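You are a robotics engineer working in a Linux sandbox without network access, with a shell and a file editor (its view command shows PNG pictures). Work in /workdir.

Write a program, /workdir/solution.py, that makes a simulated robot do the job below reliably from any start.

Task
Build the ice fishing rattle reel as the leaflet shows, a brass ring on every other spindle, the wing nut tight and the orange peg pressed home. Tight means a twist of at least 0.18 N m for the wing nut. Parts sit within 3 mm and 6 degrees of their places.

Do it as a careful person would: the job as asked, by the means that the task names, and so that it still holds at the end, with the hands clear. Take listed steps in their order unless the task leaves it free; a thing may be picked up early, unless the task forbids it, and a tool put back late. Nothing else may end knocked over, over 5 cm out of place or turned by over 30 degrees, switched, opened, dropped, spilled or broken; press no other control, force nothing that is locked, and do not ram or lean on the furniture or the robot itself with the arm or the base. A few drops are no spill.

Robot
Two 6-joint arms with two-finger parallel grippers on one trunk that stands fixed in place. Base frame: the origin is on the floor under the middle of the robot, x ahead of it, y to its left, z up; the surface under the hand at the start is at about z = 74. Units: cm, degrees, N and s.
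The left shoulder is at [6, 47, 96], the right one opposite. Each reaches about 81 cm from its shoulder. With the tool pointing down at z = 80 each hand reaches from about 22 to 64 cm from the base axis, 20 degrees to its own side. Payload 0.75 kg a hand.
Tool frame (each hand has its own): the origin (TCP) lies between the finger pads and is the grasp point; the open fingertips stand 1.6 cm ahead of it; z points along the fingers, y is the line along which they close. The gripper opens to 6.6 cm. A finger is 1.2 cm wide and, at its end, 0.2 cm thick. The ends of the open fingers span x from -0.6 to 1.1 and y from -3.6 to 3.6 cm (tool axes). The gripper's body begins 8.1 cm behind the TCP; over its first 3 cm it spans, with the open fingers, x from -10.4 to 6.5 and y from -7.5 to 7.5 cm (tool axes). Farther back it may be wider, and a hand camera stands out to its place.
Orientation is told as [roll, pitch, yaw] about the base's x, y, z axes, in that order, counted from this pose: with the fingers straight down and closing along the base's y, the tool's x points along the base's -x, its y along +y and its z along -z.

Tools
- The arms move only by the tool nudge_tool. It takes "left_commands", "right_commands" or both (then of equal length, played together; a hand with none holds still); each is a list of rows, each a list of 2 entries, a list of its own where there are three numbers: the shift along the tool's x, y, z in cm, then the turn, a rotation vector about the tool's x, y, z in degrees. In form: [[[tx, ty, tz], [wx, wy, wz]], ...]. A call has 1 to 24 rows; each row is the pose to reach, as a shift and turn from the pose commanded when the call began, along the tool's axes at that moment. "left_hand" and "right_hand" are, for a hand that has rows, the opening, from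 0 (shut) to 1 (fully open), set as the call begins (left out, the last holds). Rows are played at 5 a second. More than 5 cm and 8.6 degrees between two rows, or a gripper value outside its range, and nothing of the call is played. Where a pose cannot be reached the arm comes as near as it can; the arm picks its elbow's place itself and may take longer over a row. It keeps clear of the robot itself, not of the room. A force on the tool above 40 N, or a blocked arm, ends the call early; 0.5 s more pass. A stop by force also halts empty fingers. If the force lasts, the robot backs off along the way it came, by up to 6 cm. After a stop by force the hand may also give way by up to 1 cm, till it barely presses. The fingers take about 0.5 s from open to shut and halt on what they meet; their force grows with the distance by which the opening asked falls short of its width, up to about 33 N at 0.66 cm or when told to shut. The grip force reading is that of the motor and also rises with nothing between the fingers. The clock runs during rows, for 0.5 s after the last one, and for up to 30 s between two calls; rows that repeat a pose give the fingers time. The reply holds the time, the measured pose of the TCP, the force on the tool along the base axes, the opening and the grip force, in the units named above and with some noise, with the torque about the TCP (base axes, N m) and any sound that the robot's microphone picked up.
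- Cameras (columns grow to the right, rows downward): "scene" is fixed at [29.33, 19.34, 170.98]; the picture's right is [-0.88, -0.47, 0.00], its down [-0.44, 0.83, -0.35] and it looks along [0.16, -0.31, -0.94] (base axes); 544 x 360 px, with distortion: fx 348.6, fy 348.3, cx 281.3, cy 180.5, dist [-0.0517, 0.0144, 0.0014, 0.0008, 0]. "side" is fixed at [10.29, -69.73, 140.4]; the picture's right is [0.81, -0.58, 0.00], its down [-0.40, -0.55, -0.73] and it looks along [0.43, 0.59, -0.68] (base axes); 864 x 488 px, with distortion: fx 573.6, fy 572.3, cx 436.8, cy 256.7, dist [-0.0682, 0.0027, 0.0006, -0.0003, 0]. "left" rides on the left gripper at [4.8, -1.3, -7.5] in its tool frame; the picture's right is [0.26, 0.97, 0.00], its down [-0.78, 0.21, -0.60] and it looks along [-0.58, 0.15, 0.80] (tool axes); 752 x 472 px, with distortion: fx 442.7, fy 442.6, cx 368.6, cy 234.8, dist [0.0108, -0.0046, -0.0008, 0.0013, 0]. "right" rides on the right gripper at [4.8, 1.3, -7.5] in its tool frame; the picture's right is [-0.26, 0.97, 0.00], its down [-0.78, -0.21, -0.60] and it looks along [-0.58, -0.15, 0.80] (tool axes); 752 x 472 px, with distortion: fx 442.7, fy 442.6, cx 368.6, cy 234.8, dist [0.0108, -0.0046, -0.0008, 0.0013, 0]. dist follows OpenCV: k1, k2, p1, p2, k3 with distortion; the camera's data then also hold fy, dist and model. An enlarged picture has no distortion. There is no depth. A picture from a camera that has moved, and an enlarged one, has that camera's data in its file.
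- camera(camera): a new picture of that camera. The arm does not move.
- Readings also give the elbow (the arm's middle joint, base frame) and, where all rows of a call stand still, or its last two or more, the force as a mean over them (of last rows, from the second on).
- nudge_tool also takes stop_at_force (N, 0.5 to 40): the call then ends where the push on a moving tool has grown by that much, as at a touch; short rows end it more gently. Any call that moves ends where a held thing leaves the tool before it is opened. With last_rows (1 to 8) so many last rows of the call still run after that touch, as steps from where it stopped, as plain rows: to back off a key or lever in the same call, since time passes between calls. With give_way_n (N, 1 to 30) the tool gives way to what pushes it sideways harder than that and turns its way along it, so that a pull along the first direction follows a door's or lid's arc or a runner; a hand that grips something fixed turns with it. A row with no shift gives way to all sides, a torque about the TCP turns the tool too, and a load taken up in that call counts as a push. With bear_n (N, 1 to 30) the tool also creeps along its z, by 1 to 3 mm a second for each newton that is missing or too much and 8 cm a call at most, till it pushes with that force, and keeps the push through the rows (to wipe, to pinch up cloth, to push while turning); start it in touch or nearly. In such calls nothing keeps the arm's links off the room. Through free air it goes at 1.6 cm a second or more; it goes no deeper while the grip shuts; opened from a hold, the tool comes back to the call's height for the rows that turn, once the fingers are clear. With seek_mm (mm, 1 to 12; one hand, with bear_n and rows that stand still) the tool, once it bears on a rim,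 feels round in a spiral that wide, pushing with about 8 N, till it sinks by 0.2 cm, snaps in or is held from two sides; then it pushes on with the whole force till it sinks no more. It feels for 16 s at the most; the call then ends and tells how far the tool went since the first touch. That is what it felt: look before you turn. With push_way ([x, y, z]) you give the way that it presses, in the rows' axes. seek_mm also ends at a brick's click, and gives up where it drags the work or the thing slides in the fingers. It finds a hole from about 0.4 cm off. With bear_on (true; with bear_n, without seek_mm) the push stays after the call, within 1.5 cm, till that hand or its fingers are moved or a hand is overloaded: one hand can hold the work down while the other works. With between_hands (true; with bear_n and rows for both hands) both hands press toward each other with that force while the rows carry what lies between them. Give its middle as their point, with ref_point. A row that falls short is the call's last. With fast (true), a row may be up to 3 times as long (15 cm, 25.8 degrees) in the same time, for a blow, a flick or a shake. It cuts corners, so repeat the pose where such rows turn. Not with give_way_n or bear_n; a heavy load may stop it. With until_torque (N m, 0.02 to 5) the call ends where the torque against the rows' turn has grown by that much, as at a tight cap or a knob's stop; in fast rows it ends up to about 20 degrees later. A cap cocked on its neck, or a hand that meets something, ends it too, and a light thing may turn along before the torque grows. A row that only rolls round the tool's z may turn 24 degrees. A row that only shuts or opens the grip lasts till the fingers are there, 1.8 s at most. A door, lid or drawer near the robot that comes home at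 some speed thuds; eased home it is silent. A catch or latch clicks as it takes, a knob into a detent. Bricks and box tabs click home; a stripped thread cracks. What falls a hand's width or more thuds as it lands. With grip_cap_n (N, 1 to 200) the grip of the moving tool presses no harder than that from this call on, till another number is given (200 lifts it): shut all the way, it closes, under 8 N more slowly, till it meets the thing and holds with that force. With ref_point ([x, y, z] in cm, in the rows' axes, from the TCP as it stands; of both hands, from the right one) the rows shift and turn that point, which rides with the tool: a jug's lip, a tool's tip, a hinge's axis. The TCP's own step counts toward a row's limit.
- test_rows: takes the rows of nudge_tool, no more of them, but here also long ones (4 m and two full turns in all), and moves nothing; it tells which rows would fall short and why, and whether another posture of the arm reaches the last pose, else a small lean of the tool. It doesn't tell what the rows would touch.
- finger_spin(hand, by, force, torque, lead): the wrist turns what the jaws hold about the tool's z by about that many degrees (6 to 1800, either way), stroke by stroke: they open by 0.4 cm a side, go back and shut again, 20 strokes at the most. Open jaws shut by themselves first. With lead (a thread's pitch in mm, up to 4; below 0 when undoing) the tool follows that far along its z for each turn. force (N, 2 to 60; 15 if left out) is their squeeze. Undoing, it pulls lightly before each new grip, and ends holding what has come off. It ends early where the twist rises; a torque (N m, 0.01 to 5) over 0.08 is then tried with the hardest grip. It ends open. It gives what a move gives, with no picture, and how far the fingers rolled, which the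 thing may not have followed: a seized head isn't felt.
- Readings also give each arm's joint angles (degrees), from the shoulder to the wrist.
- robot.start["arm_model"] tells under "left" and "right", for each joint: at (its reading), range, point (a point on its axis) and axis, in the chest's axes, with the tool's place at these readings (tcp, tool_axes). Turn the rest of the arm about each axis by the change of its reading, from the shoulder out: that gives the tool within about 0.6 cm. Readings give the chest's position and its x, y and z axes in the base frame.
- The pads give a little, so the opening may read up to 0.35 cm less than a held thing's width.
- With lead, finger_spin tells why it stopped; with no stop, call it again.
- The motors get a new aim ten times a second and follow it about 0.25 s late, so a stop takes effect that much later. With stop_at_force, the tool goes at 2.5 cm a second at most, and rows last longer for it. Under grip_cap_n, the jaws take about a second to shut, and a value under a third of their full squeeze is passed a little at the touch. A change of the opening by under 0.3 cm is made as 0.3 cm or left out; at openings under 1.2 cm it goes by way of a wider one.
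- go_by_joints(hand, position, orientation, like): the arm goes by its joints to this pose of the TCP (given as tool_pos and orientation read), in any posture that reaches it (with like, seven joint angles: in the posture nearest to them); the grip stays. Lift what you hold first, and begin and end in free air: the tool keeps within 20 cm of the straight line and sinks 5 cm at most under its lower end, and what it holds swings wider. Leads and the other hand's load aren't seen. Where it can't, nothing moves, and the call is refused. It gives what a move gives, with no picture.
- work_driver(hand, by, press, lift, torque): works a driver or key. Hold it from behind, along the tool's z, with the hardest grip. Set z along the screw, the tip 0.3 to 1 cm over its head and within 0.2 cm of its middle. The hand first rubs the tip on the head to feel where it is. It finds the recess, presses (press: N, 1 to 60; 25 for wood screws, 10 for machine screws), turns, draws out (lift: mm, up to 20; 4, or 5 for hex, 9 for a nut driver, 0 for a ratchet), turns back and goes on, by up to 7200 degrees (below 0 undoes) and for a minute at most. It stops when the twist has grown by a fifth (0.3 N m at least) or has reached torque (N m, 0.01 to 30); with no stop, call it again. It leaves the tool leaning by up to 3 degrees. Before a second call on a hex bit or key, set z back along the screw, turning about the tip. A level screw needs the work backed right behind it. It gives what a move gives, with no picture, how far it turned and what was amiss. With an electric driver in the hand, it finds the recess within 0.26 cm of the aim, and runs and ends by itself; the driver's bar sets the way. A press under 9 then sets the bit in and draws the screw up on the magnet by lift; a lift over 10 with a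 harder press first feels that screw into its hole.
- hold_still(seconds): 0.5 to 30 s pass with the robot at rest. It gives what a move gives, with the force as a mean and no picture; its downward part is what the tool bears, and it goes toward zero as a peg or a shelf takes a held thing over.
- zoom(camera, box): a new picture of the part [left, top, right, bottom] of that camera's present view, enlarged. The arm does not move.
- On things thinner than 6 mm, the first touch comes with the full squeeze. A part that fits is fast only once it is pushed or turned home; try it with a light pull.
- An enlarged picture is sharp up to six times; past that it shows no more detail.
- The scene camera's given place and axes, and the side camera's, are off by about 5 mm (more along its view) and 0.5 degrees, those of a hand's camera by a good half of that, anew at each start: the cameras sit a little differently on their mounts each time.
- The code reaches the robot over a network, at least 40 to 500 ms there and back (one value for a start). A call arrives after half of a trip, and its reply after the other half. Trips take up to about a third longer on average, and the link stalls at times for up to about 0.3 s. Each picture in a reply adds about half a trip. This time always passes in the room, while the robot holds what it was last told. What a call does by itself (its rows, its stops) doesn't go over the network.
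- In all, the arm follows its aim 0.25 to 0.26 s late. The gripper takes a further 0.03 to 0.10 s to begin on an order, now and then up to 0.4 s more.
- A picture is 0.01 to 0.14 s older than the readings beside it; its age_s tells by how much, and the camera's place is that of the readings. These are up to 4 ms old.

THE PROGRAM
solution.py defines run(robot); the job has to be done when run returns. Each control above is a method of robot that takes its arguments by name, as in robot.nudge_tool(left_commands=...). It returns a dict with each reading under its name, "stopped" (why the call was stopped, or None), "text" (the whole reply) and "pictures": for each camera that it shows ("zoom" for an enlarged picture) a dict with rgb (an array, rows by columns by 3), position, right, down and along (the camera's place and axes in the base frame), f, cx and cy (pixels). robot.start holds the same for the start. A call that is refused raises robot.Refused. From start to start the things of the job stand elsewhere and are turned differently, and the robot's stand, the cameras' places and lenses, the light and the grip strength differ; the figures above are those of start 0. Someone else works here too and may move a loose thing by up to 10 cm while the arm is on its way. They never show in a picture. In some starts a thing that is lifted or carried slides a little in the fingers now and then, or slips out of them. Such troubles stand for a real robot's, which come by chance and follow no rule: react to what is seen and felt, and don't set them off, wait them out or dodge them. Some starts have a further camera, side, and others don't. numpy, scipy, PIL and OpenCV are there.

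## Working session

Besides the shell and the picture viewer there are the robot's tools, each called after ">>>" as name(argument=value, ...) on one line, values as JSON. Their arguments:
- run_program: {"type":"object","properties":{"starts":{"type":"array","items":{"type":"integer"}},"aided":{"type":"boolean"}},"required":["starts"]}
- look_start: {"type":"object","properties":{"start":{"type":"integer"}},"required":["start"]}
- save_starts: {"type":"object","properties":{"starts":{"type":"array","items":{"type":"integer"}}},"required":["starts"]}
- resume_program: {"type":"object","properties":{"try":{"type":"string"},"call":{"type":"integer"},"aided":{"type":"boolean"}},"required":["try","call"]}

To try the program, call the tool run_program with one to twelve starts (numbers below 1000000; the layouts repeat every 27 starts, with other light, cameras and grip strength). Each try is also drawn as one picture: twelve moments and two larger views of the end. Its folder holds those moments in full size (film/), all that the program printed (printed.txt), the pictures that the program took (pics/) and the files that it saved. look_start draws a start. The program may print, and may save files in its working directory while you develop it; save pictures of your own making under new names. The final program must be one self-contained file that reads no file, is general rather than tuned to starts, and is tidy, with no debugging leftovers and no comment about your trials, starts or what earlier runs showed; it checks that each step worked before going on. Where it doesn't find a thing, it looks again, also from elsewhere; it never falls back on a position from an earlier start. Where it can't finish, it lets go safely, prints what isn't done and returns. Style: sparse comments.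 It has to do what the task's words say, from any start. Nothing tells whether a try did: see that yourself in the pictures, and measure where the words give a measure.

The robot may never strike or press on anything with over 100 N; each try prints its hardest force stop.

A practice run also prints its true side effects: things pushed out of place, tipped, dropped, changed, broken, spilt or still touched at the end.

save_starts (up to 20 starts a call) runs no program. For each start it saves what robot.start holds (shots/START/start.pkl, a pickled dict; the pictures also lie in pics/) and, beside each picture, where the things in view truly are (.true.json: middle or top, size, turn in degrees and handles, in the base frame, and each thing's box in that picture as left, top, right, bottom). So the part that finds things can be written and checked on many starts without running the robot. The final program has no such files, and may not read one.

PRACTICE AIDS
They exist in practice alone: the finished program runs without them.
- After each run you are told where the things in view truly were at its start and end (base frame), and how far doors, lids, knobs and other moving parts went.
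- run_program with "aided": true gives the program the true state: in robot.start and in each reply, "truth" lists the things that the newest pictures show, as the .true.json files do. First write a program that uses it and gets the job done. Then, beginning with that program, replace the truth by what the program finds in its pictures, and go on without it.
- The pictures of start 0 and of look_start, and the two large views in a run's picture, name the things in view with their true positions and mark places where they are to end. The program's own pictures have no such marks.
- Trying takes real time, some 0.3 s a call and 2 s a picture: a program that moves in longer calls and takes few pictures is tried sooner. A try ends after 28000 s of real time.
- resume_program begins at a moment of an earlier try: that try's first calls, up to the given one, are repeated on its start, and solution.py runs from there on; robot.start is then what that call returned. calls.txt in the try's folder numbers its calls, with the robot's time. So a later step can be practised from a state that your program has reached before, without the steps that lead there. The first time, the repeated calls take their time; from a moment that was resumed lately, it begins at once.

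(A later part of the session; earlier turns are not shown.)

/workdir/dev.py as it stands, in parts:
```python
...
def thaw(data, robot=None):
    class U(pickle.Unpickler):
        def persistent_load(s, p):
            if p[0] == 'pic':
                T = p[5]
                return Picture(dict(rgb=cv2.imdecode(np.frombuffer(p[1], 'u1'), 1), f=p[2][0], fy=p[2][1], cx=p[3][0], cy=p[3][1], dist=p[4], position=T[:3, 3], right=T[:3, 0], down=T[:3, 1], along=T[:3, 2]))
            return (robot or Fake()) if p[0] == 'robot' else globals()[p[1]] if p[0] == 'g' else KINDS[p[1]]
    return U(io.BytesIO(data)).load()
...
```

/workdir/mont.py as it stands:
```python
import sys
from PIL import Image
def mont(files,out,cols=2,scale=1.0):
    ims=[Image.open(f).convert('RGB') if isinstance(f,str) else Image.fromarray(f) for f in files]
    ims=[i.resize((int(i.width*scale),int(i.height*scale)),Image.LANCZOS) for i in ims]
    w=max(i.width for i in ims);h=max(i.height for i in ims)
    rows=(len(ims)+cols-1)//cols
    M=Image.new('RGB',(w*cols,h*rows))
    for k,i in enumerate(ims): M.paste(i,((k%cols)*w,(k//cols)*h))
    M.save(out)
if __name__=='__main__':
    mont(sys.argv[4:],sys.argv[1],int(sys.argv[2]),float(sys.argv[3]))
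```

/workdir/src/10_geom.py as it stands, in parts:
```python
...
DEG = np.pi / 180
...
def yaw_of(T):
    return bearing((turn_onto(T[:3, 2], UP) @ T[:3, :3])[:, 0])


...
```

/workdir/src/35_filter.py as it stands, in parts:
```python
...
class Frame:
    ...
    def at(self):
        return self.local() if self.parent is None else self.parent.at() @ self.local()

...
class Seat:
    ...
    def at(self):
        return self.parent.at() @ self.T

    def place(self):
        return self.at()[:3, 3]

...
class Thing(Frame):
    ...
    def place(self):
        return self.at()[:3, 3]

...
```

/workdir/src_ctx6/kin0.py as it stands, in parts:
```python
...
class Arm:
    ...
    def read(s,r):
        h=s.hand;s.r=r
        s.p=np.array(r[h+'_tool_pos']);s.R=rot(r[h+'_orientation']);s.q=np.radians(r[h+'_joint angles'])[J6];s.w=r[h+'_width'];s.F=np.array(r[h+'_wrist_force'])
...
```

View /workdir/v/a.jpg

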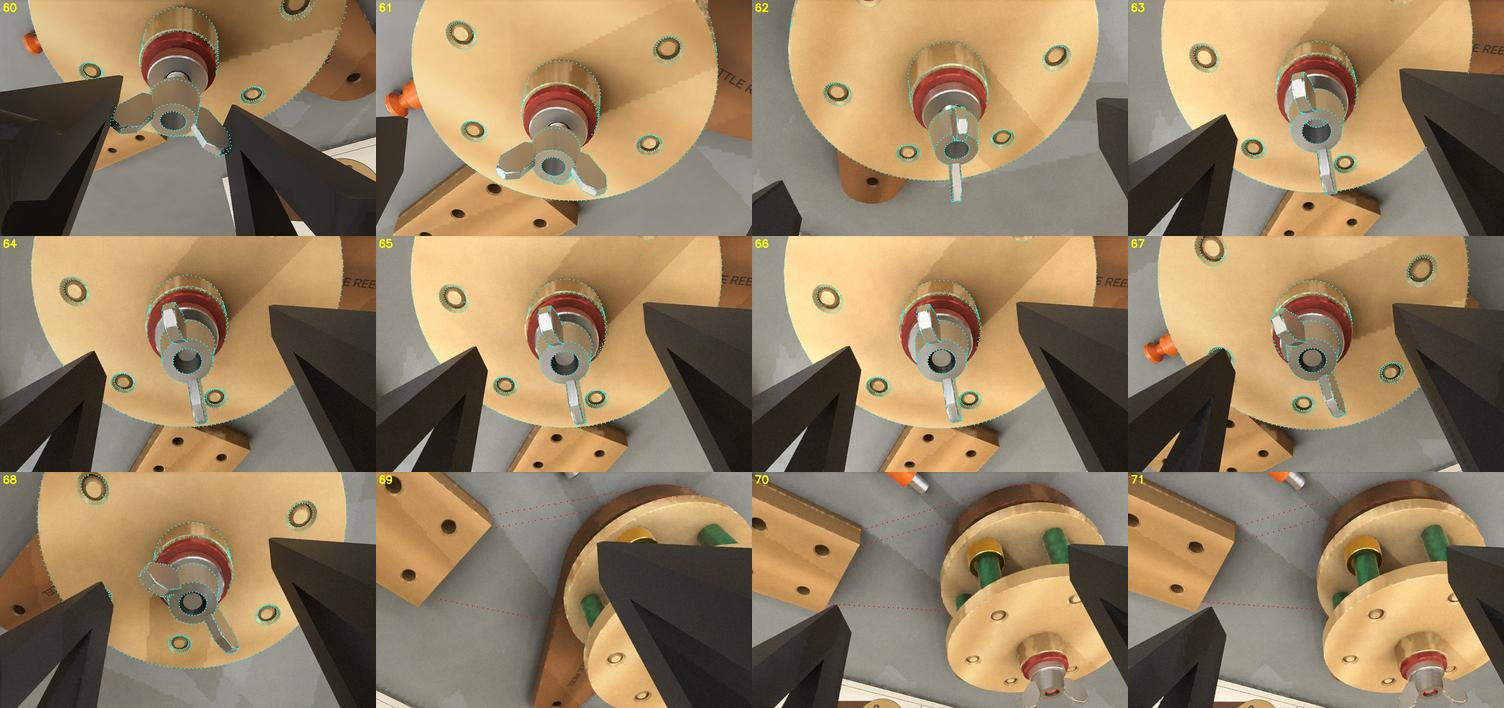

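```bash
cd /workdir && cat lib.py; cat > t1.py <<'E'
from lib import *
for c in (22,146,261,278,367,408,419,527):
    n,_,b=thaw(open(f'runs/048_start311/ck_{c}.pkl','rb').read())
    print(c,b.base.place(),yaw_of(b.base.at())/DEG, b.rack.place(), b.parts['peg'][0].place())
E
python t1.py; python mont.py v/a.jpg 3 .4 runs/048_start311/over[123].jpg
```

```text
import glob,os,pickle,sys
sys.path.insert(0,'/workdir')
for _f in sorted(glob.glob('/workdir/src/[0-9]*.py'))+['/workdir/dev.py']: exec(compile(open(_f).read(),_f,'exec'))
from mont import mont
LOG['dir']='/workdir/v/see';os.makedirs(LOG['dir'],exist_ok=True)
def rect(pic,T,xr,yr,z=0,S=40,grid=1,plane='xy',gamma=1):
    a,b=np.meshgrid(np.arange(xr[0],xr[1],1/S),np.arange(yr[1],yr[0],-1/S))
    P=np.stack([a,b,a*0+z] if plane=='xy' else [a,a*0+z,b] if plane=='xz' else [a*0+z,a,b],-1)
    im=sample(pic.rgb,pic.pixel(apply(T,P)));im=(255*(im/255.)**gamma).astype('u1')
    for x in np.arange(np.ceil(xr[0]/grid)*grid,xr[1],grid):
        for y in np.arange(np.ceil(yr[0]/grid)*grid,yr[1],grid):
            cv2.circle(im,(int(round((x-xr[0])*S)),int(round((yr[1]-y)*S))),3 if abs(x)+abs(y)<1e-6 else 1,(0,255,255) if abs(x*y)>1e-6 else (255,0,255),-1)
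    return im
def mkpic(s):
    T=s['T'];return Picture(dict(rgb=s['rgb'],f=s['f'][0],fy=s['f'][1],cx=s['centre'][0],cy=s['centre'][1],position=T[:3,3],right=T[:3,0],down=T[:3,1],along=T[:3,2]))
22 [50.71 -5.66 74.  ] 96.40106265286256 [ 46.87 -21.84  74.  ] [ 38.1  -13.34  74.8 ]
146 [38.9  -4.98 73.99] -46.496012540526856 [ 46.86 -22.07  74.  ] [ 38.05 -13.58  74.8 ]
261 [38.8  -4.94 74.  ] -53.75033279989234 [ 46.8  -22.09  74.01] [ 37.98 -13.61  74.8 ]
278 [38.88 -4.88 74.01] -53.74099447759254 [ 46.79 -22.06  74.01] [ 37.97 -13.59  74.8 ]
367 [38.88 -4.9  74.  ] -53.372810021832734 [ 46.79 -22.07  74.01] [ 37.97 -13.6   74.8 ]
408 [0. 0. 0.] 0.0 [ 46.88 -21.97  74.01] [ 37.95 -13.59  74.8 ]
419 [38.9  -4.86 74.  ] 6.598495629768886 [ 46.88 -21.97  74.01] [ 37.94 -13.59  74.8 ]
527 [38.58 -4.93 73.99] 23.004937581304024 [ 46.88 -21.97  74.01] [52.21  0.86 74.88]
```

View /workdir/v/a.jpg

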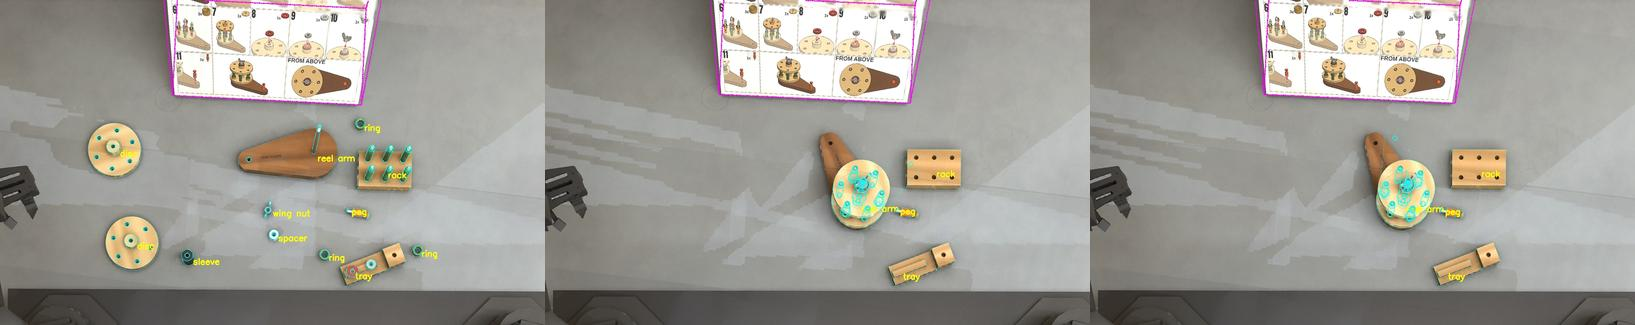

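```bash
cd /workdir && sed -n '1,40p' runs/048_start311/log.txt | cut -c1-170; python mont.py v/a.jpg 4 .5 runs/048_start311/see00[5-9].jpg runs/048_start311/see01[0-6].jpg
```

```text
== call 4 t 10 pic 2 survey
STOCK lost: []
== call 13 t 10 pic 2 calibrate
== call 22 t 54 pic 6 settle_reel
SITE [39.36 -5.  ] -24 from [50.71 -5.66] 96 cost 6.1 tried 3
  land [ 0.02 -0.29  0.03]
  land [ 0.04  0.17 -0.24]
  land [0.19 0.03 0.04]
  gripped reel arm 0.71 [-0.    0.2  -0.04]
  reel in hand: lift 4.6 lean 2.6 [39.11 -5.52 77.81]
  [9] seen reel arm share 0.57 odd 3.3 [-0.16  0.19  0.02] [ 0.   -0.04  1.21]
== call 39 t 102 pic 9 audit
== call 39 t 102 pic 9 mount spacer
MOUNT spacer (32,3) r tilt 20 w 2.2+1.4 hc 0.0 drop 3 cost 1.4
  land [0.01 0.08 0.09]
  gripped spacer 2.04 [-0.01 -0.08 -0.09]
  [11] MISS reel arm share 0.34 odd 0.1
  [11] seen reel arm share 0.58 odd 4.6 [-0.02 -0.05  0.06] [-0.02  0.02 -2.79]
  doubt spacer 0.075 [np.True_]
  lower 11.50 [ 0.18 -0.01  0.15]
  lower 12.70 [-0.09  0.01  0.13]
  lower 11.50 [0.06 0.1  0.04]
  lower 10.15 [-0.11 -0.06 -0.01]
  enter spacer 0 -0.01
  lower 4.40 [-0.07 -0.01 -0.01]
  lower 3.00 [-0.05  0.05  0.02]
  [12] seen reel arm share 0.51 odd 0.5 [-0.05  0.01 -0.04] [-0.04 -0.02 -0.07]
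  seated spacer [-0.01 -0.    0.06] 0.3
== call 56 t 142 pic 12 audit
== call 56 t 142 pic 12 mount disc
MOUNT disc (30,36) l tilt 20 w 3.0+1.4 hc 0.0 drop 1.2 cost 1.4
  land [-0.02 -0.01 -0.18]
  gripped disc 2.91 [0.02 0.   0.18]
  doubt disc 0.158 [np.False_]
  [15] seen reel arm share 0.53 odd 1.2 [-0.06 -0.11 -0.05] [-0.06 -0.04 -0.14]
  doubt far 0.145
  lower 10.30 [ 0.02  0.12 -0.36]
  lower 8.95 [ 0.03  0.1  -0.19]
  enter disc 0 -0.19
  lower 2.60 [-0.02  0.09 -0.01]
```

View /workdir/v/a.jpg

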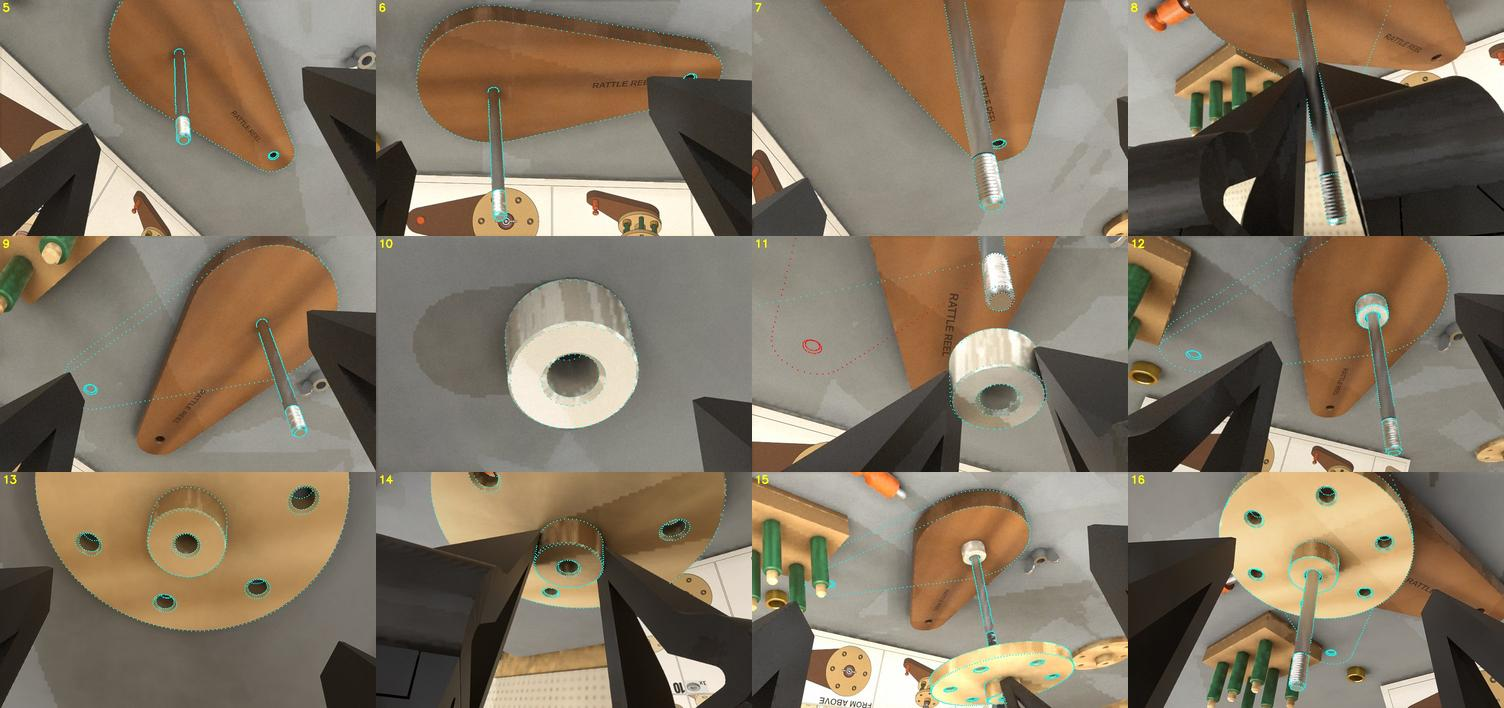

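```bash
cd /workdir; sed -n '/enter peg 3/,$p' runs/048_start311/log.txt | grep -v "^    land\|^  lower" | awk '/press/{printf "%s/%s ",$2,$3; next}{print}' | cut -c1-260; for s in 310 312; do sed -n '/mount peg/,$p' runs/048_start$s/log.txt | grep -v "^    land\|^  lower" | awk '/press/{printf "%s/%s ",$2,$3; next}{print}' | cut -c1-260; done; cat redo.py
```

```text
  enter peg 3 0.56
3.0/9.8 4.5/13.0 6.0/14.6 7.5/16.1 9.0/19.2    t 1163.4 right hand out of reach, approached as far as the arm can: row 1 (row 1: joint 2 at its end (1 is at the shoulder); short by 0.6 cm and 1.0 degrees) 
10.5/20.2   seated peg [-0.   -0.    0.37] 1.1
== call 487 t 1175 pic 81 push_home
3.0/10.0 4.5/12.2 6.0/16.8 7.5/16.3 9.0/21.8 10.5/24.4 12.0/28.2 13.5/31.7 15.0/32.1 16.5/38.5   seated peg [0.02 0.   0.35] 1.8
== call 506 t 1214 pic 83 push_home
3.0/6.0 4.5/10.6 6.0/14.9 7.5/14.8 9.0/19.0 10.5/22.4 12.0/24.4 13.5/26.9 15.0/28.0 16.5/26.5 18.0/28.8 19.5/31.6 21.0/36.0   seated peg [0.01 0.   0.29] 2.4
== call 527 t 1249 pic 85 push_home
3.0/10.9 4.5/12.1 6.0/16.5 7.5/19.5 9.0/19.9 10.5/24.4 12.0/25.9 13.5/30.0 15.0/28.8 16.5/31.5    t 1275.0 heard: snap 
18.0/32.6   seated peg [ 0.01 -0.    0.08] 2.6
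The rattle reel is built.
== call 350 t 706 pic 67 mount peg
MOUNT peg (23,-23) r tilt 54 w 1.6+1.4 hc 0.0 drop 0 cost 2.2
  land [ 0.01 -0.12 -0.06]
  gripped peg 1.45 [-0.05  0.11 -0.05]
  doubt peg 0.152 [np.False_]
  doubt far 0.128
  enter peg 0 0.18
3.0/13.1 4.5/18.3 6.0/22.6    t 739.8 heard: snap 
7.5/15.4   seated peg [-0.    0.    0.08] 1.4
The rattle reel is built.
== call 371 t 789 pic 70 mount peg
MOUNT peg (68,-21) r tilt -46 w 1.6+1.4 hc 0.0 drop 0 cost 2.2
  land [ 0.07 -0.05  0.13]
  gripped peg 1.45 [ 0.14 -0.09  0.01]
  doubt peg 0.046 [np.True_]
  enter peg 0 0.44
3.0/13.0 4.5/18.9 6.0/22.8    t 821.4 heard: snap 
7.5/16.8   seated peg [-0.    0.    0.04] 1.2
The rattle reel is built.
from lib import *
LOG['verbose']=float(sys.argv[2]) if len(sys.argv)>2 else 1.3
b,pic,cam,things=thaw(open(sys.argv[1],'rb').read())
plain=sight
def sight(*a,**k):
    r=plain(*a,**k);print('      base',b.base.place(),round(yaw_of(b.base.at())/DEG,1),'cage',b.cage and round(yaw_of(b.cage.at())/DEG,1));return r
print(plain_read(b,pic,cam,things))
```

```bash
cd /workdir && sed -n '165,$p' runs/048_start314/log.txt | grep -v "^    land\|^  lower" | cut -c1-200 | head -60; python mont.py v/a.jpg 4 .5 runs/048_start314/see06[0-9].jpg runs/048_start314/see07[01].jpg
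```

```text
  enter collar 0 0.1
  seated collar [ 0.02 -0.02 -0.04] 0.5
== call 258 t 535 pic 59 mount wing nut
MOUNT wing nut (27,-39) r tilt 35 w 3.9+1.4 hc 0.2 drop 0 cost 2.1
  land [-0.05 -0.06 -0.  ]
  gripped wing nut 3.7 [0.07 0.04 0.  ]
  doubt wing nut 0.07 [np.True_, np.True_]
  nut start [-0.11  0.14  0.12]
  [63] MISS disc share 0.20 odd 0.6
  doubt wing nut 0.103 [np.True_, np.True_]
   t 563.2 stopped in row 1 (right hand): the held thing left the tool; the commanded pose is now the measured one
the left arm was stopped on its way; looking again
== call 273 t 563 pic 63 survey
SHIFT wing nut (29,1) r tilt 35 w 3.6+1.4 hc 0.0 drop 0 cost 0.6 to [ 47.82 -34.  ] standing
the wing nut slipped out of the fingers; looking again
== call 276 t 570 pic 63 survey
STOCK lost: []
== call 289 t 576 pic 63 audit
== call 289 t 576 pic 63 mount wing nut
there is no way to put the wing nut on; looking again
== call 289 t 576 pic 63 survey
STOCK lost: []
  [64] MISS wing nut share 0.00 odd 0.0
  [64] MISS wing nut share 0.41 odd 13.4
  [65] MISS wing nut share 0.18 odd 2.7
  [65] MISS wing nut share 0.48 odd 6.0
  [66] seen reel arm share 0.57 odd 6.6 [ 0.   -0.01 -0.02] [-0.02 -0.06  0.18]
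  [67] leads wing nut 0.67 [24.91 -1.93 78.21] 56 0.63 [23.58 -7.49 82.61] 66 0.61 [23.32 -7.36 82.65] 64
  [68] MISS reel arm share 0.45 odd 0.4
  [68] MISS reel arm share 0.45 odd 0.4
  [68] seen washer share 0.57 odd 1.7 [ 0.03 -0.02 -0.  ] [0.05 0.22 0.04]
  [68] MISS wing nut share 0.43 odd 2.3
  [68] MISS wing nut share 0.45 odd 8.4
  [68] MISS wing nut share 0.38 odd 14.2
  [69] leads wing nut 0.63 [22.34  0.02 80.47] 79 0.59 [23.11 -4.96 84.91] 80 0.58 [20.04 -7.04 83.55] 109
  [70] MISS reel arm share 0.33 odd 0.1
  [70] MISS reel arm share 0.33 odd 0.1
  [70] MISS ring share 0.43 odd 1.3
  [70] MISS wing nut share 0.00 odd 0.0
  [70] MISS wing nut share 0.42 odd 8.0
  [70] MISS wing nut share 0.46 odd 9.3
  [70] MISS wing nut share 0.00 odd 0.0
  [70] MISS wing nut share 0.35 odd 10.2
  [71] leads wing nut 0.57 [16.33 -9.22 87.57] 58 0.53 [16.55 -8.83 87.22] 47 0.43 [27.54  0.49 84.21] 41
  [72] MISS reel arm share 0.35 odd 0.2
  [72] MISS reel arm share 0.35 odd 0.2
  [72] MISS wing nut share 0.50 odd 4.7
  [72] MISS wing nut share 0.43 odd 20.0
  [72] MISS wing nut share 0.00 odd 0.0
  [72] MISS wing nut share 0.51 odd 7.9
  [73] leads wing nut 0.00 [19.7  -3.19 82.26] 68 0.00 [21.08 -1.4  79.64] 65 0.00 [23.92 -4.14 77.59] 34
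  [74] MISS reel arm share 0.47 odd 7.5
  [74] MISS reel arm share 0.47 odd 7.5
  [74] MISS spindle share 0.28 odd 1.0
  [74] seen spindle share 0.54 odd 0.8 [-0.01 -0.01  0.01] [ 0.   -0.17 -0.08]
  [74] MISS wing nut share 0.40 odd 1.1
  [74] MISS wing nut share 0.38 odd 0.9
  [74] MISS wing nut share 0.29 odd 0.6
  [75] leads wing nut 0.65 [29.98  2.18 86.48] 97 0.62 [38.59  3.66 76.92] 84 0.57 [36.91  3.91 80.14] 85
  [76] seen spindle share 0.55 odd 0.7 [-0.01  0.02  0.01] [ 0.11 -0.   -0.05]
```

View /workdir/v/a.jpg

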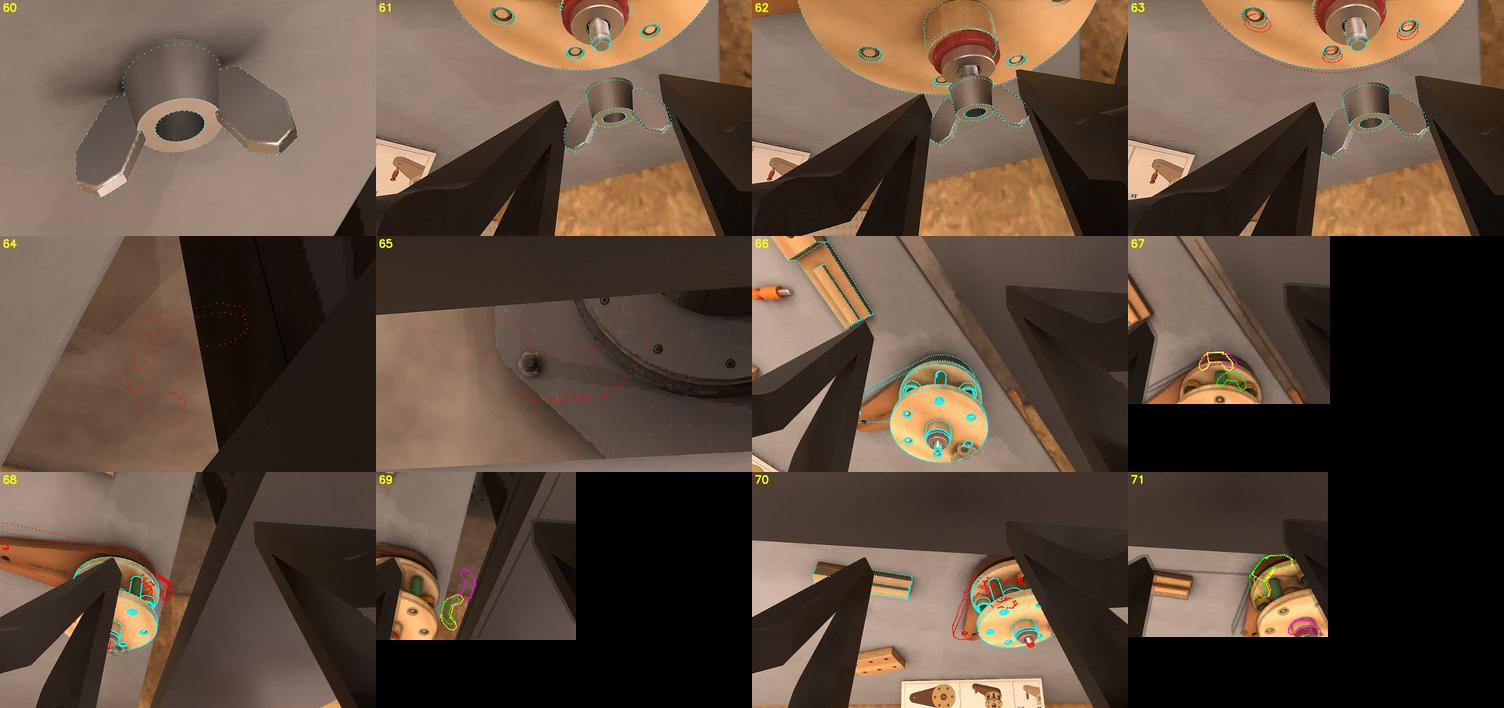

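```bash
cd /workdir && sed -n '/\[75\] leads/,$p' runs/048_start314/log.txt | grep -v "^    land\|^  lower\|MISS\|seen" | cut -c1-200 | head -30; python mont.py v/a.jpg 4 .5 runs/048_start314/see07[2-9].jpg runs/048_start314/see08[0-3].jpg; tail -5 runs/048_start314/printed.txt | cut -c1-300
```

```text
  [75] leads wing nut 0.65 [29.98  2.18 86.48] 97 0.62 [38.59  3.66 76.92] 84 0.57 [36.91  3.91 80.14] 85
  [77] leads wing nut 0.00 [29.45  1.64 81.31] 63 0.00 [31.3   1.38 78.9 ] 64 0.00 [33.49  1.37 76.25] 64
  [79] leads wing nut 0.00 [28.62  0.76 81.15] 63 0.00 [29.63  0.43 81.17] 64 0.00 [29.04 -1.33 78.75] 64
CRASH in hunt
    if self.rummage(part, place, [seat for seat in seats if np.linalg.norm(seat.place() - place) < 13]):
       ~~~~~~~~~~~~^^^^^^^^^^^^^^^^^^^^^^^^^^^^^^^^^^^^^^^^^^^^^^^^^^^^^^^^^^^^^^^^^^^^^^^^^^^^^^^^^^^^
  File "solution.py", line 1791, in rummage
    if any(self.follow_up(picture, arm, part, *lead) for lead in leads):
       ~~~^^^^^^^^^^^^^^^^^^^^^^^^^^^^^^^^^^^^^^^^^^^^^^^^^^^^^^^^^^^^^
  File "solution.py", line 1791, in <genexpr>
    if any(self.follow_up(picture, arm, part, *lead) for lead in leads):
           ~~~~~~~~~~~~~~^^^^^^^^^^^^^^^^^^^^^^^^^^^
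  File "solution.py", line 1772, in follow_up
    TRACE('note', '  FOUND', part.name, T[:3, 3], 'lean %.0f' % (lean(T) / DEG), 'lying' * part.lying())
                                                                                 ~~~~~~~~^~~~~~~~~~~~~~
TypeError: can't multiply sequence by non-int of type 'numpy.bool'

Stopped: can't multiply sequence by non-int of type 'numpy.bool'. Not done: wing nut (1 to fit), peg (1 to fit), tightening the wing nut, pressing the peg home.
                                                                                 ~~~~~~~~^~~~~~~~~~~~~~
TypeError: can't multiply sequence by non-int of type 'numpy.bool'

Stopped: can't multiply sequence by non-int of type 'numpy.bool'. Not done: wing nut (1 to fit), peg (1 to fit), tightening the wing nut, pressing the peg home.
 t 792 calls 327 pics 80
```

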